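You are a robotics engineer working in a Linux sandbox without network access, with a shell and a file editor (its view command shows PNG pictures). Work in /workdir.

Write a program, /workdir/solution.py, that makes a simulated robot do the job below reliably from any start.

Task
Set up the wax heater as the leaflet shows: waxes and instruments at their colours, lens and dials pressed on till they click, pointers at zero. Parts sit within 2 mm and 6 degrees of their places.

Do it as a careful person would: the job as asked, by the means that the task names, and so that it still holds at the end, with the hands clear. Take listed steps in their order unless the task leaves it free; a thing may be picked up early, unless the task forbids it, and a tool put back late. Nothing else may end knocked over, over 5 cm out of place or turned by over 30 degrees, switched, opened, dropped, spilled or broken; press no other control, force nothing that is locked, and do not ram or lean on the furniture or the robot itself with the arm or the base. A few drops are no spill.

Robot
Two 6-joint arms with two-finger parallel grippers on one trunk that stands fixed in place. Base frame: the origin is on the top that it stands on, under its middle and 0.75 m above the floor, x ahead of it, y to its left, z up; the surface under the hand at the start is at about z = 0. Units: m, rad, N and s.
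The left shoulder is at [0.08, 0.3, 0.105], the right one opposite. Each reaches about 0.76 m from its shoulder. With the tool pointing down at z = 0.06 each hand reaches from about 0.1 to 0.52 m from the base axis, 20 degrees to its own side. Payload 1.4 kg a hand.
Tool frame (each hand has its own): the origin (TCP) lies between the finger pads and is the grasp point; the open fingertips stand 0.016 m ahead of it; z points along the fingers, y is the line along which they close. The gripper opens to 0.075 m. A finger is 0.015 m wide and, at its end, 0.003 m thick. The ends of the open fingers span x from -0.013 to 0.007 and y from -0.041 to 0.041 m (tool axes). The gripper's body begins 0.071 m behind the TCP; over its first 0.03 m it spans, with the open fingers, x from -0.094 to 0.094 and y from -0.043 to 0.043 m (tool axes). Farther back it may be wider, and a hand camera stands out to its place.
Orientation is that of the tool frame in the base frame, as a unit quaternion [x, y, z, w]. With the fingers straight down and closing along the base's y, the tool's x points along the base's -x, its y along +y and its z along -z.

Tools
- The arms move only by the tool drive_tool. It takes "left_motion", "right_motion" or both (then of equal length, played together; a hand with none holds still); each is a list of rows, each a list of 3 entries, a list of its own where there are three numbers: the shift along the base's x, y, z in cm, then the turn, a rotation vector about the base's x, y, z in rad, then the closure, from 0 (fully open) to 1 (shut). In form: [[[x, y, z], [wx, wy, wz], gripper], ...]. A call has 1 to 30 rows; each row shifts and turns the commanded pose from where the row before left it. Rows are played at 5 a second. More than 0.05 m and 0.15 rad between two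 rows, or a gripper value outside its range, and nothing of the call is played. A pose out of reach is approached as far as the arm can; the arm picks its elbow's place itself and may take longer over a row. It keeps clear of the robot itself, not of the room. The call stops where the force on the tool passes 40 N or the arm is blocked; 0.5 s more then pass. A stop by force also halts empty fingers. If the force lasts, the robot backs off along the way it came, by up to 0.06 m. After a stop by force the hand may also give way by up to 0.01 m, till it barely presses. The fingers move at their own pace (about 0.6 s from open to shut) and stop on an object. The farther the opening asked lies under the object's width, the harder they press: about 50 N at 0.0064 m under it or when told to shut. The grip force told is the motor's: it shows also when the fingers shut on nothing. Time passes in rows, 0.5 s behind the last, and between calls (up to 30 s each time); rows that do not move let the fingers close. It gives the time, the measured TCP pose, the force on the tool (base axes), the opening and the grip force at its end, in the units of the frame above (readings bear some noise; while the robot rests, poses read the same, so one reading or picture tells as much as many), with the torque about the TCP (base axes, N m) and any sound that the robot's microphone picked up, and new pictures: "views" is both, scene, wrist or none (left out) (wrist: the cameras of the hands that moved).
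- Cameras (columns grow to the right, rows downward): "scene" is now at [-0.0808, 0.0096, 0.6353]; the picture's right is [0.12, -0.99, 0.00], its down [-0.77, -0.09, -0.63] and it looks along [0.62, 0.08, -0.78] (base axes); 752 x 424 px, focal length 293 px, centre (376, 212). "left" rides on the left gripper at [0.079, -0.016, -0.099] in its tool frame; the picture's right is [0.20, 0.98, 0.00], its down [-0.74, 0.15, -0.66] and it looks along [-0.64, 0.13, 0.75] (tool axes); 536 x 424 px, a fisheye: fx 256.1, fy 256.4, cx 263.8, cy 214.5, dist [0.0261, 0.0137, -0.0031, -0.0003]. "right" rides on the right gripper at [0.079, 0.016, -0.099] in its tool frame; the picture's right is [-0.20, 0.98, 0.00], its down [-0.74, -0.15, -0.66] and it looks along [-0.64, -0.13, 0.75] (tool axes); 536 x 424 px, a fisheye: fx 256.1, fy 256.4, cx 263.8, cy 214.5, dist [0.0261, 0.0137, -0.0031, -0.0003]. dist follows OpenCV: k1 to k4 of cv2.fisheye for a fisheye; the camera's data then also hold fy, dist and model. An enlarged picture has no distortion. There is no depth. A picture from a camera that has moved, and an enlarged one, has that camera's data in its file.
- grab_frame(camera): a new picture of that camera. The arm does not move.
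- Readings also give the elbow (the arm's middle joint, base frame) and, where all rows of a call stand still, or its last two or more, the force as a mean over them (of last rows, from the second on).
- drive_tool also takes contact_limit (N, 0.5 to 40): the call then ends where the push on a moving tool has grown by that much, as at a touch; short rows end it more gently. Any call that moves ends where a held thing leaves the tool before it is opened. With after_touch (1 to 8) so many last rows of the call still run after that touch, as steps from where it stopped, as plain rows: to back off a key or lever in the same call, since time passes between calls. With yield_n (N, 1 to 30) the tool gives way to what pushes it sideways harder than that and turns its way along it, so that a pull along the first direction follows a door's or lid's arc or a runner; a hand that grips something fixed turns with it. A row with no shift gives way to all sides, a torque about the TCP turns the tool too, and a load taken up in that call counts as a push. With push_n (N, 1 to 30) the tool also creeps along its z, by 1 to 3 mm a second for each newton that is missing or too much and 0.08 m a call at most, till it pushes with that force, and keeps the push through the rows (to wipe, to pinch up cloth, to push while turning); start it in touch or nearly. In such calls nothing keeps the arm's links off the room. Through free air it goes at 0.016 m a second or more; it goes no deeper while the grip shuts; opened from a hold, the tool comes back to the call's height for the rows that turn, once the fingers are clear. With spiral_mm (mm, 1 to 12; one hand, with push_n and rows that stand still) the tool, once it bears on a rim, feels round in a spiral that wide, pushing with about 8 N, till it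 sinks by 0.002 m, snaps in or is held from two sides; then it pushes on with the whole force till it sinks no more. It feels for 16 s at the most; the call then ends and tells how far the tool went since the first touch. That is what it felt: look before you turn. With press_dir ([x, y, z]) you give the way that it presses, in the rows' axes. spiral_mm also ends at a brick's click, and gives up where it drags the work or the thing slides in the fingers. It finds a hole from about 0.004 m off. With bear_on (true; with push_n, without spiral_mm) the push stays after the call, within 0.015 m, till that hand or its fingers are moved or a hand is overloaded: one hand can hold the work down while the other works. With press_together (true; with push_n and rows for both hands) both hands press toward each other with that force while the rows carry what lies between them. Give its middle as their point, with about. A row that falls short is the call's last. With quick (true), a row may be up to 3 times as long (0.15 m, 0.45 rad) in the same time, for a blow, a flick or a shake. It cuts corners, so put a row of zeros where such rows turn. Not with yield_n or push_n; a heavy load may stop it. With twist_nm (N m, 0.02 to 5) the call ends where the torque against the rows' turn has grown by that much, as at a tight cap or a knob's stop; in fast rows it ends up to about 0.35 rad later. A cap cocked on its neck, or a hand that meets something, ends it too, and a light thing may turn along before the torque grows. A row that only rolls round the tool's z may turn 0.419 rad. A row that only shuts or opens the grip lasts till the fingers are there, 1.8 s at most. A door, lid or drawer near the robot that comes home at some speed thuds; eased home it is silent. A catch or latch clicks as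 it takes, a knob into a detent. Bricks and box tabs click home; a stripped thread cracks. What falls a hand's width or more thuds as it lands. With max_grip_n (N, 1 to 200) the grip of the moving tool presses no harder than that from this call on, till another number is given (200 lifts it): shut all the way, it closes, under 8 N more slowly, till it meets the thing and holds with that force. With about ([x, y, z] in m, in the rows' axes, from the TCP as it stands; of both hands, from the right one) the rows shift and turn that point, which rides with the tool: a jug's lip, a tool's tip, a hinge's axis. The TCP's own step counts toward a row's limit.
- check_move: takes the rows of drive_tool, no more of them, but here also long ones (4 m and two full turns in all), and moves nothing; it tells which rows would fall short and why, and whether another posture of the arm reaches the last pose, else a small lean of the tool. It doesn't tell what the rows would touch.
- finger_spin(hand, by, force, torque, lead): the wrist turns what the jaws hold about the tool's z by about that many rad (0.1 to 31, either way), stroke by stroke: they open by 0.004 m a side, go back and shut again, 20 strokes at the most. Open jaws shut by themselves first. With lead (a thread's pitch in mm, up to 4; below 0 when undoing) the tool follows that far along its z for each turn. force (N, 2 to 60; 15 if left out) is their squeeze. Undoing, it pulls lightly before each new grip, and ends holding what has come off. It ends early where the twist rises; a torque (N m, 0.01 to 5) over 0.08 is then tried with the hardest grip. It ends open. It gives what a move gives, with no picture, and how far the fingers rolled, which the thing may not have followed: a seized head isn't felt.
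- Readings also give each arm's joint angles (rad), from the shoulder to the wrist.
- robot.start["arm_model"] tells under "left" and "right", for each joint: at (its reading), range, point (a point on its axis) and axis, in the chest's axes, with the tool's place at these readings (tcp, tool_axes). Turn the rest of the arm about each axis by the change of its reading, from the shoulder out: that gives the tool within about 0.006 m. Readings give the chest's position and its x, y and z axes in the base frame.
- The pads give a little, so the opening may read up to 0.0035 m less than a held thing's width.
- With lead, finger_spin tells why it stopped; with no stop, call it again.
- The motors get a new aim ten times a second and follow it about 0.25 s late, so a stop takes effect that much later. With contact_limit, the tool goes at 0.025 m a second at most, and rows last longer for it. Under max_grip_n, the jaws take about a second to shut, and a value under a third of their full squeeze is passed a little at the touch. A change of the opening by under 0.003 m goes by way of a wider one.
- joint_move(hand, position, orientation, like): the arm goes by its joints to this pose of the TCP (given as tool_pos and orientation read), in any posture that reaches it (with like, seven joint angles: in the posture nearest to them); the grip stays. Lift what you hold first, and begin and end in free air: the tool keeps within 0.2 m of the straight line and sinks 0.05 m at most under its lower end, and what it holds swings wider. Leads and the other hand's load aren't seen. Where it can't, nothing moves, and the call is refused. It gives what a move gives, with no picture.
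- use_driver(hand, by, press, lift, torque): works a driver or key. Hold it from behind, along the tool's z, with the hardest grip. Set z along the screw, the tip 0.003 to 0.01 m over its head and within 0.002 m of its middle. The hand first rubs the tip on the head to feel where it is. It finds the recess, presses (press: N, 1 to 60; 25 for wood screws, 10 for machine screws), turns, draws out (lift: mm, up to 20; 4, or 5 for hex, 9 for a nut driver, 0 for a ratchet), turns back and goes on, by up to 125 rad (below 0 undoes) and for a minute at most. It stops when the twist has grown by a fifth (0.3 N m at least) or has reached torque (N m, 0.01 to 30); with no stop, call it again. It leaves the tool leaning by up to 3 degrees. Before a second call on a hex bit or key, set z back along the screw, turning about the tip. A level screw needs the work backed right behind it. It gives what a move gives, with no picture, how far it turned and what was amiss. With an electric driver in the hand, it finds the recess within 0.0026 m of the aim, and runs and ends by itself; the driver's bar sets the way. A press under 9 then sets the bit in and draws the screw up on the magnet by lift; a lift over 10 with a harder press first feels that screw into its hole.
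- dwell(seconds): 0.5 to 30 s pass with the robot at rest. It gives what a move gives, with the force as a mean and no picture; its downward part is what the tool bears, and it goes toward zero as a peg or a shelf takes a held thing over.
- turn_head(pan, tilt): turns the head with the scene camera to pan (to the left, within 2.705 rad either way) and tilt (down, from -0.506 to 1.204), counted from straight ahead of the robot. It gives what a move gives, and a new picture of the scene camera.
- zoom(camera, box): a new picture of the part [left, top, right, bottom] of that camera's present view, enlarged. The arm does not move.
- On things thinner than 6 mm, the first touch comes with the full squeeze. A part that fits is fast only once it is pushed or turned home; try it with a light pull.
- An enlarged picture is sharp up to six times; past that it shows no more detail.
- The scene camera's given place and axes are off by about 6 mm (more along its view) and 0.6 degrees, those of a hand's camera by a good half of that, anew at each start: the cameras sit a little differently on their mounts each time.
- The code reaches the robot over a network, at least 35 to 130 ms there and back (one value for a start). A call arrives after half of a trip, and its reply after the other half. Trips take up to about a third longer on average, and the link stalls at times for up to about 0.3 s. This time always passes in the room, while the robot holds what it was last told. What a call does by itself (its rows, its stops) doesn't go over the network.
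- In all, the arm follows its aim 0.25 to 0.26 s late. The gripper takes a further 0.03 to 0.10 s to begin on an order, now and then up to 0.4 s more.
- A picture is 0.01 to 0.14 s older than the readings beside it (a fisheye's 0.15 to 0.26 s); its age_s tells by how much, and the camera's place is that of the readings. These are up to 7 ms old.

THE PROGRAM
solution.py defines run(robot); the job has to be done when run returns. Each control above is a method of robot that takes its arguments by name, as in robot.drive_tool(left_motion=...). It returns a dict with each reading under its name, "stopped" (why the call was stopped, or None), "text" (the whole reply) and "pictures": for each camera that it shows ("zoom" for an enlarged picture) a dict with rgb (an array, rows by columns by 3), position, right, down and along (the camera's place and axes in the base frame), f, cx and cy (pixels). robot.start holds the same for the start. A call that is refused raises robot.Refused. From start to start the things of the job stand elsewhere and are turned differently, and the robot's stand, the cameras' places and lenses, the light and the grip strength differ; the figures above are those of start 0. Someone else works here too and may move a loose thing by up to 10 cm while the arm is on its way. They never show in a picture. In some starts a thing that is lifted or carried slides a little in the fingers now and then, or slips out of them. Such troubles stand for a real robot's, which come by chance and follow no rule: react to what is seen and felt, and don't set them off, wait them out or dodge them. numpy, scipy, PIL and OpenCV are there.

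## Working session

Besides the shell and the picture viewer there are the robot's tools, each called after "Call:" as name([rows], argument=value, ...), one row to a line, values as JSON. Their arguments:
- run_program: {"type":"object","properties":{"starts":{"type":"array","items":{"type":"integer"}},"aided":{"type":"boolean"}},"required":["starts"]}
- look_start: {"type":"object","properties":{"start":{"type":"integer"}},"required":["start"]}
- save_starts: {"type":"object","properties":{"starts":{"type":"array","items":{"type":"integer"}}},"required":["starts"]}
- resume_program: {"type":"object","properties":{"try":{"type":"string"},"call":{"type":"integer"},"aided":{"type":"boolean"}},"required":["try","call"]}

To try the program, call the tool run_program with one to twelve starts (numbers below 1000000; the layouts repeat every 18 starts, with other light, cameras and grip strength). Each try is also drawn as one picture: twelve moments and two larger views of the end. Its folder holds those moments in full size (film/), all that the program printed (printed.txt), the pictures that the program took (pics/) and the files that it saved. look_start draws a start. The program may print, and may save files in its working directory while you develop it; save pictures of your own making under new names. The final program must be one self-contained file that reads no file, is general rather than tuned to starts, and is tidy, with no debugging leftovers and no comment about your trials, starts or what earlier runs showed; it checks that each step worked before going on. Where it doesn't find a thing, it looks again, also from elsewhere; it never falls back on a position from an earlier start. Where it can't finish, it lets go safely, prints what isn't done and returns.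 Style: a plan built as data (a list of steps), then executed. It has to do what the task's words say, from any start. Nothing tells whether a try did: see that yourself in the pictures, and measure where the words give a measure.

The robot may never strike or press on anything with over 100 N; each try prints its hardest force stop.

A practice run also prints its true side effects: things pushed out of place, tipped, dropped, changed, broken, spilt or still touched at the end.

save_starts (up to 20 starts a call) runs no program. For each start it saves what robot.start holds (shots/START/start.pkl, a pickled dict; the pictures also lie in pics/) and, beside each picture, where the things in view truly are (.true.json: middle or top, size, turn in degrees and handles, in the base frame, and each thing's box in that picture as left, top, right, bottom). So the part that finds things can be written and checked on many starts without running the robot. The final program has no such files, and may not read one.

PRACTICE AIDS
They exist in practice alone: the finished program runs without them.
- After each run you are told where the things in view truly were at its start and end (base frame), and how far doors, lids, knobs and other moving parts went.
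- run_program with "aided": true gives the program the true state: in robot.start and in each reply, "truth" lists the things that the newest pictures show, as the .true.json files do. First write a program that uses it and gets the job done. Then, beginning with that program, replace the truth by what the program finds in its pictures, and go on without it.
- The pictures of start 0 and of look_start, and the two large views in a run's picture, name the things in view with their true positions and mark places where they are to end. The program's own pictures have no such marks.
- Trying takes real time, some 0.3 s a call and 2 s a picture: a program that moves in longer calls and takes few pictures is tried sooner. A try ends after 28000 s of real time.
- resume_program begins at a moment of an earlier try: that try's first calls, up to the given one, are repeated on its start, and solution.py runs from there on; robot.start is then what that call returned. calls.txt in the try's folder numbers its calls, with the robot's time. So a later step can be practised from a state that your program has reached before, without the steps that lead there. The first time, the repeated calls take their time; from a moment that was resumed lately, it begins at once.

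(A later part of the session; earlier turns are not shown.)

```bash
cd /workdir; ls; wc -l src/*.py
```

```text
aimerr.py
dump
ed.py
ev.py
getv.py
holderr.py
lab.py
lib.py
load.py
meas.py
mk.sh
mock.py
old
pics
py.py
replay.py
runs
shots
show.py
solution.py
src
src_v1
src_v2
src_v3
src_v4
src_v5
src_v6
start0
strip.py
t_base.py
t_c.py
t_cal.py
t_f.py
t_far.py
t_first.py
t_hold.py
t_lens.py
t_origin.py
t_plan.py
t_pots.py
t_reg.py
t_seat.py
t_slide.py
t_survey.py
t_x.py
tile.py
   203 src/arm.py
    91 src/cam.py
    41 src/dev.py
    31 src/e1.py
    57 src/e2.py
    79 src/e3.py
    45 src/e4.py
    23 src/e5.py
    20 src/e6.py
    27 src/e7.py
    34 src/eh.py
    27 src/faults.py
   158 src/fit.py
    51 src/heater.py
   314 src/job.py
   155 src/kin.py
   126 src/motion.py
    92 src/parts.py
   278 src/plan.py
   139 src/shapes.py
   288 src/sight.py
    90 src/space.py
   335 src/survey.py
    64 src/turned.py
  2768 total
```

```bash
cd /workdir; cat mk.sh; cat strip.py; cat src/job.py
```

```text
cd /workdir; [ $# = 0 ] && set plan motion sight job
cat $(for f in kin cam fit turned shapes parts survey space arm "$@" dev; do echo src/$f.py; done) > solution.py
# builds the final solution.py: no development logging
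import re,ast
mods='kin cam fit turned shapes parts survey space arm plan motion sight job'.split()
s=''.join(open(f'/workdir/src/{m}.py').read() for m in mods)
s=''.join(l for l in s.splitlines(True) if not re.match(r'\s*(say|keep)\(',l))
ast.parse(s); assert not re.search(r'\bsay\(|[^_.]\bkeep\(',s)
open('/workdir/solution.py','w').write(s); print(len(s.splitlines()),'lines')


# ---------------------------------------------------------------- the job
class Step:
    """One part to its seat, in the heater's axes. entry: how far above the seat it first meets anything;
    drop: how far above the seat it is let go; click: whether it is pressed home."""

    def __init__(self, name, kind, seat, entry, drop=0.0, click=False):
        self.name, self.kind, self.seat, self.entry, self.drop, self.click = name, kind, Pose(seat), entry, drop, click


def make_plan():
    floor = DECK - WELL_DEPTH
    wells = list(zip(WAXES, WELL_X, PLUGS))
    return ([Step(f'pot in the {c} well', POT, (x, WELL_Y, floor), WELL_DEPTH) for c, x, _ in wells]
            + [Step(f'{c} wax in its pot', plug, (x, WELL_Y, floor + 0.004), 0.034, drop=0.018) for c, x, plug in wells]
            + [Step(f'lid on the {c} wax', LID, (x, WELL_Y, floor + 0.032), 0.006) for c, x, _ in wells]
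            + [Step('lens on the lamp', LENS, STUB, 0.006, click=True)]
            + [Step(f'{side} dial at zero', DIAL, shaft, 0.009, click=True) for side, shaft in zip(('left', 'right'), SHAFTS)]
            + [Step('stand in its frame', STAND, (0, FRAME_Y, DECK), 0.005)]
            + [Step(f'{k.colour} instrument in its ring', k, (x, FRAME_Y, DECK + 0.006), 0.024) for k, x in zip(INSTRUMENTS, RING_X)])


NUDGES = np.array([(0, 0, 0), (1.3, 0, 0), (-1.3, 0, 0), (0, 1.3, 0), (0, -1.3, 0), (2.6, 0, 0), (-2.6, 0, 0)]) / 1000
MOST_CARRIES = 14


class Job(Watcher):
    """Carries out a plan. is_stale: whether something is no longer where it was last seen; attempt: the move being begun."""
    is_stale, attempt = False, None

    def choose(self, step, parts):
        """The easiest move that brings one of these parts toward the step's seat, or None."""
        seat = self.room.heater @ step.seat
        parts = sorted(parts, key=lambda p: np.linalg.norm(p.middle - seat.p) + (p.score < SURE))
        best = None
        for licence, good_enough in enumerate((5, 8, 20)):
            for part in parts:
                if best is None or best.cost > good_enough:
                    move = plan_move(self.arms, self.room, part, seat, step.drop, licence, self.allows)
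                    best = move if move and (best is None or move.cost < best.cost) else best
        if best is None:
            return None
        say(' move', best.arm.hand, best.cost, 'last' if best.is_last else 'relay', best.part.pose.p * 1000, best.span * 1000, [int(np.degrees(np.arccos(min(1, -T.up[2])))) for T in (best.tool, best.goal @ best.hold.inv)])
        return best

    def confirm(self, part, arm=None):
        if not self.is_there(part, arm):
            self.lose(part.middle)
            raise Trouble(f'no {part.kind.name} where it was seen')

    def approach(self, step):
        """Takes a hand over a part for the step, till its camera shows the part where the move expects it; gives the move."""
        room, kind = self.room, step.kind
        parts = [p for p in room.loose if p.kind is kind]
        move = self.choose(step, parts)
        for _ in range(6):
            if move is None:
                for part in parts:
                    self.confirm(part)
                move = self.choose(step, parts)
            if move is None:
                self.lose(parts[0].middle)
                raise Trouble(f'no way to reach the {kind.name}')
            arm, part, before, self.attempt = move.arm, move.part, move.part.pose, move
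            self.hover(arm, move.tool, move.rise)
            if abs(arm.reading('grip_width') - min(move.span + 0.03, OPENING)) > 0.005:
                self.open_to(arm, move.span + 0.03)
            is_above = self.locate(arm, part)
            if not is_above:
                self.confirm(part, arm)
            shift = np.linalg.norm(part.middle - before @ kind.middle) + 0.04 * np.linalg.norm(part.pose.minus(before)[3:])
            is_free = np.isfinite(efforts(arm, stack([move.tool]), move.span, room.solids(part), give=0.0015)[0])
            if shift > 0.015 or not (is_free and self.allows(arm, move.tool, 0)):
                move = self.choose(step, [part]) or self.choose(step, parts)
            elif shift < 0.006:
                if not is_above:
                    self.hover(arm, move.tool, move.rise)
                return move
        raise Trouble(f'the {kind.name} does not stay in place')

    def pick(self, step):
        move, room, kind = self.approach(step), self.room, step.kind
        arm, part, tool = move.arm, move.part, move.tool
        ways = stack([raised(tool, h) for h in (0, 0.015, 0.03)])
        room_left = {gap: clearance(ways, hand_balls(arm.hand, move.span + 2 * gap), room.solids(part)).min() for gap in (0.015, 0.009, GAP)}
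        gap = next(g for g, left in room_left.items() if left > min(0.005, room_left[GAP] - 0.0003))
        if gap < 0.015:
            self.open_to(arm, move.span + 2 * gap)
        self.check(arm.follow(self.line(arm, raised(tool, move.rise - 0.015))))
        self.settle(arm, tool)
        move.hold = Pose((arm.tool().inv @ tool @ PADS.p - PADS.p) * [1, 0, 1]) @ move.hold
        self.open_to(arm, 0, FIRM_GRIP_FORCE if step.click else GRIP_FORCE)
        self.held, move.taken = move, move.hold
        say('  gripped', arm.reading('grip_width') * 1000, arm.reading('grip_force'))
        if not self.holds():
            self.held = None
            self.open_to(arm, max(move.span, arm.reading('grip_width')) + 2 * gap)
            raise Trouble(f'the {kind.name} is not in the hand')
        room.loose.remove(part)
        self.attempt = None
        self.check(self.withdraw(arm))

    def aim(self, poses, slack=0.0):
        """Makes that one of these poses the held part's goal which is easiest to reach; tells whether there is one."""
        move = self.held
        tools = stack(poses) @ move.hold.inv
        cost = efforts(move.arm, tools, move.width, self.room.solids(), slack, 0.0015)
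        cost += 3 * np.linalg.norm((tools.R - (move.goal @ move.hold.inv).R) / 2, axis=(1, 2))
        cost += 20 * np.linalg.norm(stack(poses).p - move.goal.p, axis=1)
        if np.isfinite(cost.min()):
            move.goal = poses[cost.argmin()]
        return np.isfinite(cost.min())

    def aim_at_seat(self, step, heater):
        seat, move = heater @ step.seat, self.held
        if step.kind in PLUGS and move.goal.up[2] < 0:
            seat = seat @ Pose(Z * step.kind.height, rot(X * np.pi))
        if step.kind in (DIAL, STAND):
            return self.aim([seat])
        now = heading_of(seat.R.T @ move.goal.R)
        return self.aim([seat @ Pose(Z * 0, rot(Z * (now + a))) for a in np.arange(48) * np.pi / 24], step.drop and step.entry - 0.01)

    def let_go(self):
        move, self.held = self.held, None
        move.arm.follow([move.arm.motors()], pace=0.01)
        self.open_to(move.arm, move.width + 0.008)
        self.withdraw(move.arm, rise_over(move.arm.tool(), move.part.kind, move.arm.tool() @ move.hold))

    def aim_at_table(self):
        """Makes a free place on the table the held part's goal, flat if it can be; gives from how high it has to be let go."""
        move, room = self.held, self.room
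        now, kind = move.arm.tool() @ move.hold, move.part.kind
        spots = free_spots(room, move.part, now.p * [1, 1, 0])
        for axes in (kind.settled(now.R), tool_axes(0, 0.2) @ move.hold.R):
            poses = [kind.resting(spot, rot(Z * a) @ axes, room.level(spot)) for spot in spots for a in np.arange(12) * np.pi / 6]
            for slack in (0.002, 0.008, 0.016):
                if poses and self.aim(poses, slack):
                    return slack
        raise Trouble('no room to set it down')

    def set_down(self):
        """Sets the held part down on the table: at its goal if that is one, else wherever there is room."""
        move, room = self.held, self.room
        arm, kind = move.arm, move.part.kind
        slack = 0.002 if not move.is_last and self.aim([move.goal], 0.002) else self.aim_at_table()
        self.hover(arm, move.goal @ move.hold.inv, 0.03 + slack)
        self.see_hold()
        self.check(arm.follow(self.line(arm, (move.goal @ move.hold.inv).moved(Z * (slack - 0.006))), pace=0.012))
        middle = arm.tool() @ move.hold @ kind.middle
        self.let_go()
        if kind in INSTRUMENTS and move.goal.up[2] > 0.5:
            return self.lose(middle)
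        room.loose.append(Part(kind, kind.resting(middle, kind.settled(move.goal.R), room.level(middle))))
        room.loose[-1].failures = move.part.failures + [move] * move.is_last

    def insert(self, step):
        """Lowers the held part from just above its entry; tells whether it went home."""
        move = self.held
        arm = move.arm

        def height():
            say('  down', (arm.tool() @ move.hold).minus(move.goal) * 1000, arm.reading('wrist_force'), self.link.heard)
            return (arm.tool() @ move.hold).minus(move.goal)[2]

        self.link.heard = ''
        self.shift(arm, -Z * (height() - step.entry + 0.009))
        if step.click:
            left = height()
            home = arm.solve(arm.tool().moved(-Z * min(left, 0.002)))
            for force in (6, 10, 15, 22) if left < step.entry - 0.0015 else (6,):
                if 'snap' not in self.link.heard:
                    self.check(arm.follow([arm.pushing(home, move.goal.p, -Z * force)], pace=0.008))
                    height()
            return 'snap' in self.link.heard
        left = height()
        if step.entry > 0.01 and left < step.entry - 0.0025:
            self.shift(arm, -Z * (left - (step.drop or -0.003)))
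            left = height()
        return left < (step.entry - 0.007 if step.drop else 0.003)

    def put(self, step):
        """Brings the held part to the step's seat; tells whether it was let go there."""
        move, room = self.held, self.room
        arm = move.arm

        def over(lift, nudge=Z * 0):
            tool = move.goal @ move.hold.inv
            return tool.moved(Z * (step.entry + lift) + flat(tool).R @ nudge)

        def is_aimed():
            heater, _ = self.see_heater(arm, move.goal.p * [1, 1, 0] + Z * DECK)
            keep('aim', arm.hand, list(STOCK).index(step.kind), heater, arm.tool() @ move.hold)
            return self.aim_at_seat(step, heater)

        if not self.aim_at_seat(step, room.heater):
            return False
        for nudge in NUDGES:
            for _ in range(3):
                self.hover(arm, over(0), 0.025)
                self.see_hold()
                if not is_aimed():
                    return False
                if np.linalg.norm(over(0).minus(arm.tool()) * [1, 1, 0, 0.05, 0.05, 0.05]) < 0.01:
                    break
            self.settle(arm, over(0.006, nudge), 0.002)
            if not is_aimed():
                return False
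            self.settle(arm, over(0.003, nudge), 0.0007)
            if self.insert(step):
                self.link.heard = ''
                self.let_go()
                if step.click and 'pop' in self.link.heard:
                    room.loose.append(Part(step.kind, move.goal.moved(Z * step.entry)))
                else:
                    room.done.append(step)
                    self.review([step], arm)
                return True
            self.check(arm.follow([arm.motors()] + self.line(arm, over(0.012)), pace=0.01))
        return False

    def lose(self, point):
        self.loss, self.is_stale = point, True

    def recover(self):
        """Brings the hand into free air. A part that has left it is lost; one that has turned in it is to be set down."""
        arm = self.busy
        if self.attempt:
            self.attempt.part.failures.append(self.attempt)
            self.attempt = None
        if arm is None:
            return
        if self.held and not self.holds():
            if arm.reading('grip_width') > 0.005:
                self.held.width, self.held.is_last = arm.reading('grip_width') + 0.001, False
                self.held.goal = arm.tool() @ self.held.hold
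            else:
                self.held = None
                self.lose(arm.tool().p)
        if clearance(stack([arm.tool()]), hand_balls(arm.hand, 0.04), self.room.solids())[0] < 0.025:
            self.withdraw(arm)

    def on_show(self):
        """The steps done whose parts are not under a lid."""
        lids = [step.seat.p for step in self.room.done if step.kind is LID]
        return [s for s in self.room.done if s.kind is LID or not any(np.allclose(s.seat.p[:2], lid[:2]) for lid in lids)]

    def take_stock(self, plan, kind):
        """Looks for all that is not in its place, a part of this kind first of all: it may have fallen into a seat."""
        self.is_stale = False
        self.survey()
        if self.loss is not None and np.linalg.norm((self.loss - self.room.heater.p)[:2]) < 0.17:
            open_seats = [s for s in plan if s.kind is kind and not s.click and s not in self.room.done and self.room.missing()[kind] > 0]
            if open_seats or self.on_show():
                self.review(self.on_show() + open_seats)
        self.sweep()

    def carry(self, plan, step):
        """Brings a part for the step to its seat, or a stage nearer."""
        if self.held and self.held.part.kind is not step.kind:
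            return self.set_down()
        if not self.held and (self.is_stale or not any(p.kind is step.kind for p in self.room.loose)):
            return self.take_stock(plan, step.kind)
        if not self.held:
            self.pick(step)
        self.held.tries += 1
        if not (self.held.is_last and self.held.tries <= 2 and self.put(step)):
            self.set_down()

    def work(self, plan):
        """Does the first step that is not done, again and again, till a last look finds all in place."""
        carries = {step: 0 for step in plan + [None]}
        while True:
            step = next((step for step in plan if step not in self.room.done), None)
            carries[step] += 1
            if carries[step] > MOST_CARRIES:
                raise Trouble(f'gave up on the {step.name}' if step else 'no last look at the heater')
            say('STEP', step and step.name, self.link.last['clock'])
            try:
                if step:
                    self.carry(plan, step)
                    continue
                self.review(self.on_show())
                if len(self.room.done) == len(plan):
                    return
            except Trouble as trouble:
                say('TROUBLE', trouble)
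                self.recover()

    def finish(self):
        """Sets down what is held, at the worst straight below the hand, and draws the hands back."""
        for attempt in range(5):
            try:
                if self.held and attempt < 3:
                    self.set_down()
                elif self.held:
                    arm = self.held.arm
                    arm.follow(self.line(arm, Pose(arm.tool().p * [1, 1, 0], arm.tool().R)), contact_limit=6)
                    self.let_go()
                return self.park()
            except Trouble:
                self.recover()


def run(robot):
    job, plan = Job(robot), make_plan()
    try:
        job.start_up()
        job.work(plan)
    except (Trouble, robot.Refused) as trouble:
        print('Stopped:', trouble)
    job.finish()
    left = [step.name for step in plan if step not in job.room.done]
    print('Not done: ' + ', '.join(left) if left else 'The wax heater is set up.')
```

```bash
cd /workdir; cat src/sight.py src/motion.py
```

```text
# ---------------------------------------------------------------- looking
def in_axes(R, info):
    turn = np.kron(np.eye(2), R)
    return turn @ info @ turn.T


def moved_by(kind, pose, before):
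    """How far a part's outline has gone between two poses."""
    if kind.is_round and kind is not DIAL:
        return np.linalg.norm(pose @ kind.middle - before @ kind.middle) + kind.radius * np.linalg.norm(pose.up - before.up)
    return np.linalg.norm(pose @ kind.hull - before @ kind.hull, axis=1).max()


def fit_hold(view, kind, hold):
    """The best fit of a part that the fingers took at hold, and in which it may have slid or turned since."""
    doubt = np.diag(np.array([0.0015, 0.0004, 0.001, 0.01, 0.004 if kind is LENS else 0.015 if kind in INSTRUMENTS else 0.05, 0.01]) ** 2)
    doubt[3:, 3:] += np.outer(hold.up, hold.up) * 0.1 * (kind is DIAL)
    view.mask = None if kind in INSTRUMENTS else view.mask
    fit, info, expected = Fit(view, kind.whole), in_axes(view.tool.R, np.linalg.inv(doubt)), view.tool @ hold
    scale = fit.scale(expected.p)

    def attempts(poses, reach, keep):
        found = sorted((fit.search(pose, info, reach * scale, 4) for pose in poses), key=lambda f: -f[1])
        starts = [pose for pose, _ in found[:keep]]
        starts = [pointed(view, pose) for pose in starts] if kind is DIAL else starts
        return [copy.copy(fit).run(pose, info, 0.001 * scale) for pose in starts]

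    def merit(found):
        return found.score - 2 * max(0, found.score - found.cover - 0.17) - 0.09 * np.tanh(moved_by(kind, found.pose, expected) / 0.008)

    ray = unit(expected.p - view.p)
    fits = [copy.copy(fit).run(expected, info, 0.002 * scale)] + attempts([expected], 0.003, 1)
    fits += attempts([expected.moved(ray * d) for d in (-0.002, 0.002)], 0.004, 2)
    if max(map(merit, fits)) < 0.75:
        pivot = Pose(Z * (TIP - 0.006))
        turns = np.arange(-5, 6) * 0.15 if kind is not LENS else [0]
        fits += attempts([view.tool @ pivot.moved(Z * d, Y * a) @ pivot.inv @ hold for a in turns for d in (-0.004, 0, 0.004)], 0.008, 8)
    return max(fits, key=merit)


class Watcher(Mover):
    """Keeps the room's picture true. loss: where a part was last lost from sight or from the hand; gaze: the head's pan and tilt;
    sweeps: how many searches in a row have left something missing."""
    loss, gaze, sweeps = None, None, 0

    def start_up(self):
        def lifted(arm):
            d = arm.tool().p - foot(arm.hand)
            return [arm.solve(polar(arm.hand, 0.3, np.arctan2(d[1], d[0]), 0.2, 0.44)), arm.solve(polar(arm.hand, 0.25, 0, 0.28, 0.8)), self.parked(arm)]

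        self.check(self.link.drive({arm: lifted(arm) for arm in self.arms}))
        for closure in (0.8, 0.0):
            for arm in self.arms:
                arm.closure = closure
            self.link.drive({arm: [arm.motors(arm.command)] for arm in self.arms}, rest=2)
            for arm in self.arms:
                arm.find_fingers()
        self.survey()
        for arm in self.arms:
            self.calibrate(arm)
        self.sweep()

    def panorama(self, gaze):
        """The head camera's view, pieced together from enlarged tiles."""
        whole, tiles = View(self.link.call('turn_head', pan=gaze[0], tilt=gaze[1])['pictures']['scene']), []
        size = np.array(whole.rgb.shape[1::-1])
        for centre in [(u, v) for v in (-0.235, 0.215) for u in (-0.76, 0, 0.76)]:
            box = np.clip([whole.c + whole.f * (centre + s * size / 1800) for s in (-1, 1)], 0, size)
            tiles.append(View(self.link.call('zoom', camera='scene', box=box.ravel().tolist())['pictures']['zoom']))
        return stitch(tiles, 900)

    def survey(self):
        """Looks over the table with the head's camera."""
        self.park()
        room, arms = self.room, [b for arm in self.arms for b in bones(arm.hand, arm.motors() + arm.zero)]
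        for gaze in [self.gaze] if self.gaze else [(0.0, 1.1), (0.0, 1.0), (0.25, 1.05), (-0.25, 1.05)]:
            view = self.panorama(gaze)
            if chart_room(view, room, arms):
                self.gaze = gaze
                break
        else:
            raise Trouble('the heater is not in sight')
        found = find_loose(view, room, room.unfitted(), arms, 0.001, (0.36, 0.0), (0.38, 0.9), self.loss is not None)
        for part in found:
            part.is_surveyed = True
        for part in room.loose:
            part.score = min(part.score, SURE + 0.05 * part.is_checked)
        room.loose = distinct(found + room.loose, room.unfitted(), view.p)
        room.holders = room.holders or [Solid(Pose([*p.pose.p[:2], MAT]), (0.009, 0.009, 0.018), True) for p in found if p.kind in INSTRUMENTS]
        say('survey', room.heater.p * 1000, ' '.join('%s:%.2f(%.0f,%.0f,%.1f)' % (p.kind.name[:4], p.score, *p.middle[:2] * 1000, p.pose.up[2]) for p in room.loose))

    def look_at(self, point, first=None, slant=0.0):
        """Takes a hand, best the first one, to where its camera sees point well; gives that arm, or None."""
        options = [(cost - (arm is self.busy) - 5 * (arm is first), arm, tools[i]) for arm in self.arms
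                   for tools, costs in [viewpoints(arm, point, self.room, 6, slant)] for i, cost in enumerate(costs) if cost < 30]
        for _, arm, tool in sorted(options, key=lambda option: option[0]):
            path = self.way(arm, arm.solve(tool))
            if path:
                self.check(arm.follow(path, rest=2))
                return arm
        return None

    def is_there(self, part, first=None):
        """Looks at a part from the side; forgets it if it is not there."""
        arm = self.look_at(part.middle, first, 0.5)
        if arm and self.locate(arm, part):
            return True
        self.room.loose.remove(part)
        self.room.ghosts.append(part)
        return False

    def sweep(self):
        """Checks doubtful finds with the hands' cameras and searches for what is missing: first where a part was lost,
        then where the head's camera cannot see, then all over the table."""
        room = self.room
        points = np.array([(x, y, 0.01) for x in np.arange(-0.06, 0.68, 0.02) for y in np.arange(-0.8, 0.8, 0.02)])
        screens = BASES + [heater_body(room.heater)] + room.fitted(room.heater)
        is_open = np.min([s.distance(points) for s in BASES + room.sides + room.leaflet], 0) > 0.01
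        points = points[is_open & (np.min([np.linalg.norm(points - foot(hand), axis=1) for hand in SIDE], 0) < 0.66)]
        on_deck = heater_body(room.heater).distance(points) < 0
        need = 0.1 + np.any([s.hides(points, room.eye.p, 0.012) for s in screens + BASE_PLATES], 0) * ~on_deck
        if self.loss is not None:
            need += 4 * np.exp(-np.linalg.norm((points - self.loss)[:, :2], axis=1) / 0.08)
        points[on_deck, 2] += DECK
        apart = np.linalg.norm(points[:, None] - points, axis=2)
        for _ in range(20):
            for part in [part for part in room.loose if room.doubts(part)]:
                self.is_there(part)
            if max(room.missing().values()) <= 0 or not need.any():
                break
            i = ((apart < 0.09) @ need * (0.5 + (need > 0))).argmax()
            arm = self.look_at(points[i], slant=self.sweeps % 3 * 0.3)
            need[apart[i] < (0.03 if arm else 0.09)] = 0
            if arm:
                view, known = arm.picture(points[i], 0.14), [s for part in room.loose for s in part.solids()]
                found = find_loose(view, room, room.missing(), known, 0.002, points[i, :2], (0.16, 0.16), self.loss is not None)
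                room.loose = distinct(found, room.unfitted(), view.p, room.loose)
                need[(apart[i] < 0.13) & view.shows(points, view.project(points)) & ~np.any([s.hides(points, view.p) for s in screens], 0)] = 0
                say('sweep', points[i] * 1000, ' '.join('%s:%.2f(%.0f,%.0f,%.1f)' % (p.kind.name[:4], p.score, *p.middle[:2] * 1000, p.pose.up[2]) for p in found))
        self.sweeps = (self.sweeps + 1) * (max(room.missing().values()) > 0)

    def see_heater(self, arm, point, reach=0.01, is_datum=False):
        """The heater's pose as this arm's camera finds it, with the picture."""
        room = self.room
        view = arm.picture(point, 0.13 if is_datum else 0.1)
        for solid in self.held.part.kind.solids(view.tool @ self.held.hold) if self.held else ():
            view.paint(view.mask, solid.corners(), 3)
        fit = refind_heater(view, room, reach)
        if fit.score < 0.65:
            wide = refind_heater(view, room, 0.11)
            fit = wide if wide.score > fit.score + 0.1 else fit
        say('  heater', fit.score, fit.seen, fit.pose.minus(room.heater) * 1000)
        keep('fit', arm.hand, -1, fit.pose, Pose(view.p, view.R), fit.score)
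        is_unmoved = np.linalg.norm(fit.pose.minus(room.heater) * [1, 1, 1, 0.15, 0.15, 0.15]) < 0.008
        if fit.score < (0.4 if is_unmoved else 0.65) or fit.pose.up[2] < 0.98:
            raise Trouble('the heater is not where it was')
        if is_datum:
            return arm.learn(fit, room.heater, spread(0.0002, 0.001), True), view
        heater = arm.learn(fit, flat(fit.pose), spread((1, 1, 0.0003), (0.002, 0.002, 1)))
        room.heater = flat(heater)
        return heater, view

    def calibrate(self, arm):
        """Looks at the heater from the stations that tell most of how the arm truly stands."""
        room, casts = self.room, []
        deck, known = room.heater @ (Z * DECK), np.eye(6) / 0.05 ** 2
        tools, costs = viewpoints(arm, deck, room, 150)
        gains = [J.T @ spread(0.001, 0.004) @ J / (1 + 0.3 * (cost - costs[0])) ** 2
                 for q, cost in zip(arm.solve(tools), costs) for J in [jacobian(arm.hand, q, deck)]]
        for _ in range(5):
            i = np.argmax([np.linalg.slogdet(known + gain)[1] for gain in gains]) if arm.sightings else 0
            gain, gains[i] = gains[i], 0 * gains[i]
            try:
                self.travel(arm, arm.solve(tools[i]))
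                heater, view = self.see_heater(arm, deck, 0.02 if arm.sightings else 0.06, True)
            except Trouble:
                tools, gains = tools[1:], gains[1:]
                continue
            known += gain
            casts.append(table_cast(view, deck[:2], (0.2, 0.2), [heater_body(heater)] + room.mats + room.leaflet + BASES))
            arm.cast = np.median(casts, 0)
        say('calibrated', arm.hand, arm.zero * 1000, (arm.base @ Pose(foot(arm.hand))).minus(Pose(foot(arm.hand))) * 1000, arm.datum * 1000, arm.cast)

    def see_mats(self, view, point, screens):
        """Sets the edges of the mats near point right by this view."""
        for mat in self.room.mats:
            fit = Fit(view, MatShape(mat.pose.inv @ point, 0.06), screens)
            fit.run(mat.pose, spread((0.008, 0.008, 1e-4), (1e-3, 1e-3, 0.005)), 0.014 * fit.scale(point))
            if fit.score > 0.6 + 14 * np.linalg.norm(fit.pose.p - mat.pose.p):
                say('  mat', fit.score, fit.pose.minus(mat.pose) * 1000)
                mat.pose = flat(fit.pose)

    def locate(self, arm, part):
        """Finds the part anew in the hand's camera; tells whether it is there."""
        kind, room, before = part.kind, self.room, part.pose
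        view = arm.picture(part.middle, 0.03 + kind.radius)
        screens = [heater_body(room.heater)] * int(part.middle[2] < DECK) + BASES + room.fitted(room.heater)
        screens += [s for other in room.loose if other is not part for s in other.solids()]
        self.see_mats(view, part.middle, screens + part.solids())
        fit = fit_resting(view, kind, [before], 0.025, room, screens, 0.003)
        if fit.score < 0.8 or kind in PLUGS + [LENS]:
            point = fit.pose @ kind.middle if fit.score > 0.4 else part.middle
            others = [find_at(view, kind, point, room, screens, upright, 0.003) for upright in (True, False)]
            fit = max([fit] + [f for f in others if f.score > fit.score + 0.02], key=lambda f: f.score)
        say('  locate', kind.name, fit.score, (fit.pose @ kind.middle - part.middle) * 1000, fit.pose.up[2], fit.is_level)
        keep('locate', arm.hand, list(STOCK).index(kind), fit.pose, Pose(view.p, view.R), fit.score)
        if fit.score < 0.5:
            return False
        pose, middle = fit.pose, fit.pose @ kind.middle
        if fit.is_level:
            across = 0.002 if part.is_surveyed and np.linalg.norm(middle - before @ kind.middle) < 0.022 else 1
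            known = kind.resting(before @ kind.middle if across < 1 else middle, kind.settled(pose.R), fit.under)
            pose = arm.learn(fit, known, spread((across, across, 0.001), (0.02, 0.02, 1)))
        if fit.is_level or (pose @ kind.hull)[:, 2].min() < fit.under + 0.006 < DECK:
            pose = kind.seen_resting(view.p, pose @ kind.middle, kind.settled(pose.R) if fit.is_level else pose.R, fit.under)
        part.pose, part.score = pose, fit.score
        self.see_mats(view, part.middle, screens + part.solids())
        part.is_surveyed, part.is_checked = False, True
        keep('located', arm.hand, list(STOCK).index(kind), part.pose)
        return True

    def see_hold(self):
        """Finds how the part sits in the hand."""
        move = self.held
        arm, kind = move.arm, move.part.kind
        if not self.holds():
            raise Trouble(f'the {kind.name} is not in the hand')
        view = arm.picture(arm.tool() @ move.hold @ kind.middle, 0.008 + kind.radius)
        fit = fit_hold(view, kind, move.taken)
        hold = view.tool.inv @ fit.pose
        say('  hold', fit.score, hold.minus(move.taken) * 1000, arm.reading('grip_width') * 1000)
        keep('hold', arm.hand, list(STOCK).index(kind), hold, Pose(view.p, view.R), view.tool, fit.score, move.taken)
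        if fit.score > 0.4:
            move.hold, move.taken = hold, hold if moved_by(kind, hold, move.taken) > 0.004 else move.taken

    def see_seat(self, arm, step, heater):
        """Whether the hand's camera shows the step's part in its seat; if not, the part where it shows near by, or None."""
        kind, seat = step.kind, heater @ step.seat
        view = arm.picture(seat @ kind.middle, 0.014 + kind.radius)
        screens = [heater_body(heater.moved(-Z * 0.0005))] + [Solid(heater @ TRIM[0].pose, TRIM[0].half)] * (kind is STAND)
        screens += [s for s in self.room.fitted(heater, step) if kind is STAND or s.distance(seat @ kind.middle) > 0.012]
        if kind in PLUGS:
            top = seat @ np.vstack([circle(Z * kind.height, r, 16, 0)[:, :3] for r in (0.003, 0.007, 0.01)])
            rim = seat.inv @ (top + (view.p - top) * (0.008 / (view.p - top)[:, 2:]))
            top = top[(np.hypot(rim[:, 0], rim[:, 1]) < 0.014) & view.shows(top, view.project(top))]
            share = has_colour(chroma_of(sample(view.blurred(2), view.project(top)[None])[0]) - view.cast, kind.colour, 0.6).mean() if len(top) else 0
            say('  seated', step.name, len(top), share)
            return share > 0.6, None
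        ray, info = unit(seat @ kind.middle - view.p), spread(0.002, 0.03)
        info[:3, :3] += np.outer(ray, ray) / 0.0007 ** 2
        fit = fit_part(view, kind, [seat], 0.002, info, screens)
        aside, turn = np.linalg.norm(np.cross(fit.pose @ kind.middle - seat @ kind.middle, ray)), seat.R.T @ fit.pose.minus(seat)[3:]
        say('  seated', step.name, fit.score, fit.seen, aside * 1000, turn * 100)
        keep('inspect', arm.hand, list(STOCK).index(kind), seat, Pose(view.p, view.R), fit.pose)
        play = 1.5 if kind in INSTRUMENTS else 1
        is_level = np.linalg.norm(turn[:2] / (0.11, 0.033 if kind is STAND else 0.11)) < play
        if fit.score > 0.55 / play and aside < 0.0035 * play and is_level and abs(turn[2]) < 0.07:
            return True, None
        turns = [Z * 0] + [rot(Z * a) @ X * 0.2 for a in np.arange(6) * np.pi / 3]
        poses = [seat.moved(Z * up, turn) for up in (0.003, step.entry) for turn in turns]
        fit = fit_part(view, kind, poses, 0.012, spread(0.006, 0.15), screens, 4)
        say('  askew', fit.score, (seat.inv @ fit.pose).minus(Pose(Z * 0)) * 1000)
        return False, Part(kind, fit.pose, fit.score) if fit.score * min(1, 0.3 + purity(fit, kind)) > 0.6 else None

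    def review(self, steps, arm=None):
        """Takes in which of these steps' parts are in their seats. What seems not to be is looked at again from elsewhere."""
        room, found = self.room, {}
        for slant in (None, 0.5, 0.25)[arm is None:]:
            point = np.mean([room.heater @ step.seat.p for step in steps], 0) * [1, 1, 0] + Z * DECK
            arm = arm if slant is None else self.look_at(point, slant=slant)
            self.check(arm is None and 'no way to see the heater')
            heater, _ = self.see_heater(arm, point)
            for step in list(steps):
                is_seated, part = self.see_seat(arm, step, heater)
                found[step] = part or found.get(step)
                if is_seated:
                    steps = [other for other in steps if other is not step]
                    room.done += [step] * (step not in room.done)
            if not steps:
                return
        for step in steps:
            if step in room.done:
                room.done.remove(step)
                self.loss = room.heater @ step.seat.p
            if found[step] and room.missing()[step.kind] > 0:
                room.loose.append(found[step])


# ---------------------------------------------------------------- moving
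class Trouble(Exception):
    """Something went otherwise than planned."""


SHAKE = np.outer([20, -17, 14, -11, 9, -7, 5, 0], [1, 1, -1, 1, 1, 1]) / 1000
GRIP_FORCE, FIRM_GRIP_FORCE = 22, 45


class Mover:
    """Moves one arm at a time; the other waits, drawn back. held: the move whose part is in the hand."""

    def __init__(self, robot):
        self.link = Link(robot)
        self.arms = [Arm(self.link, hand) for hand in SIDE]
        self.room = Room()
        self.busy, self.held = None, None

    @staticmethod
    def parked(arm):
        return ik(arm.hand, polar(arm.hand, 0.2, 0, 0.5, np.pi / 2))

    @staticmethod
    def check(stopped):
        if stopped:
            raise Trouble(stopped)

    def use(self, arm):
        if self.busy not in (None, arm):
            self.park()
        self.busy = arm

    def way(self, arm, goal):
        """A path through free air to these motor angles that the robot lets the arm take, or None."""
        self.use(arm)
        balls = hand_balls(arm.hand, arm.reading('grip_width'))
        if self.held:
            balls = np.vstack([balls, np.pad(self.held.hold @ self.held.part.kind.hull[::3], ((0, 0), (0, 1)))])
        for least in (0, 4, 5, 6):
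            path = route(arm, goal, balls, self.room.solids(), least)
            if not self.is_near(arm, tools_along(arm, [arm.motors()] + path)) or arm.reaches(path):
                return path
        return None

    def travel(self, arm, goal):
        path = self.way(arm, goal)
        self.check(arm.follow(path, rest=2) if path else 'no way there')

    def hover(self, arm, tool, height):
        """Takes the tool to that height above a pose, or as near to it as the arm reaches."""
        goals = arm.solve(stack([raised(tool, height * share) for share in (1, 0.8, 0.6)]))
        if joint_margin(goals).max() < 0:
            raise Trouble('out of reach')
        self.travel(arm, goals[np.argmax(joint_margin(goals) >= 0)])

    def park(self):
        if self.busy:
            self.travel(self.busy, self.parked(self.busy))
        self.busy = None

    @staticmethod
    def is_near(arm, tools):
        """Whether the hand comes near the robot itself at any of these poses."""
        return clearance(tools, hand_balls(arm.hand, 0.05), COLUMNS, 0.055, False).min() < 0.055

    def allows(self, arm, tool, spare=0.006):
        """Whether the robot lets the arm come down on a tool pose, and on one by spare nearer to itself."""
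        column = min(COLUMNS[:-1], key=lambda solid: solid.distance(tool.p))
        ways = stack([raised(tool, h).moved(unit((column.pose.p - tool.p) * [1, 1, 0]) * spare) for h in (RISE, 0.02, -0.002)])
        if not self.is_near(arm, ways):
            return True
        self.use(arm)
        goals = arm.solve(ways)
        return joint_margin(goals).min() > -0.03 and arm.reaches([vias(arm, arm.motors())[-1], vias(arm, goals[0])[-1], *goals])

    @staticmethod
    def line(arm, tool):
        """Motor angles along the straight way from the present command to a tool pose."""
        start = arm.tool(arm.command)
        d = tool.minus(start)
        n = 1 + int(np.linalg.norm(d[:3]) / 0.02)
        path = arm.solve(stack([start.moved(d[:3] * k / n, d[3:] * k / n) for k in range(1, n + 1)]))
        if joint_margin(path).min() < -0.03:
            raise Trouble('out of reach')
        return list(path)

    def shift(self, arm, way, pace=0.008):
        self.check(arm.follow(self.line(arm, arm.tool(arm.command).moved(way)), pace))

    def settle(self, arm, tool, tolerance=0.001):
        """Goes straight to a tool pose. A fading shake at the end lets the joints slip through their friction."""
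        path, trim, shake = self.line(arm, tool), np.zeros(6), SHAKE
        for _ in range(4):
            stopped = arm.follow(path[:-1] + list(path[-1] + trim + shake), pace=0.02)
            if stopped == 'out of reach':
                shake = shake / 2
            else:
                self.check(stopped)
            miss = tool.minus(arm.tool())[:3]
            say('  settle', miss * 1000)
            if np.linalg.norm(miss[:2]) < 0.004 and miss[2] > -0.003 or arm.rests < 3:
                arm.rest()
            if np.linalg.norm(miss * [1, 1, 0.6]) < tolerance:
                return
            path, trim = path[-1:], trim + np.clip(0.5 * (path[-1] - arm.motors()), -0.005, 0.005) * (arm.rests > 3)
        if np.linalg.norm(miss) > 0.005:
            raise Trouble('the hand is held up')

    @staticmethod
    def open_to(arm, opening, force=GRIP_FORCE):
        arm.closure = float(np.clip(1 - opening / OPENING, 0, 1))
        arm.follow([arm.motors(arm.command)], max_grip_n=force)

    def withdraw(self, arm, height=RISE):
        """Lifts the hand straight up, as far as it can."""
        for share in (1, 0.8, 0.6, 0.3):
            goal = raised(arm.tool(), height * share)
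            if joint_margin(arm.solve(goal)) > 0 and joint_margin(arm.solve(arm.tool(arm.command))) > -0.03:
                return arm.follow(self.line(arm, goal), pace=0.015, rest=1)
        return arm.follow([arm.motors() - [0, 0.12, 0, 0, 0, 0]], pace=0.015)

    def holds(self):
        """Whether the fingers' opening still tells of the part."""
        return self.held is not None and -0.005 < self.held.arm.reading('grip_width') - self.held.width < 0.004
```

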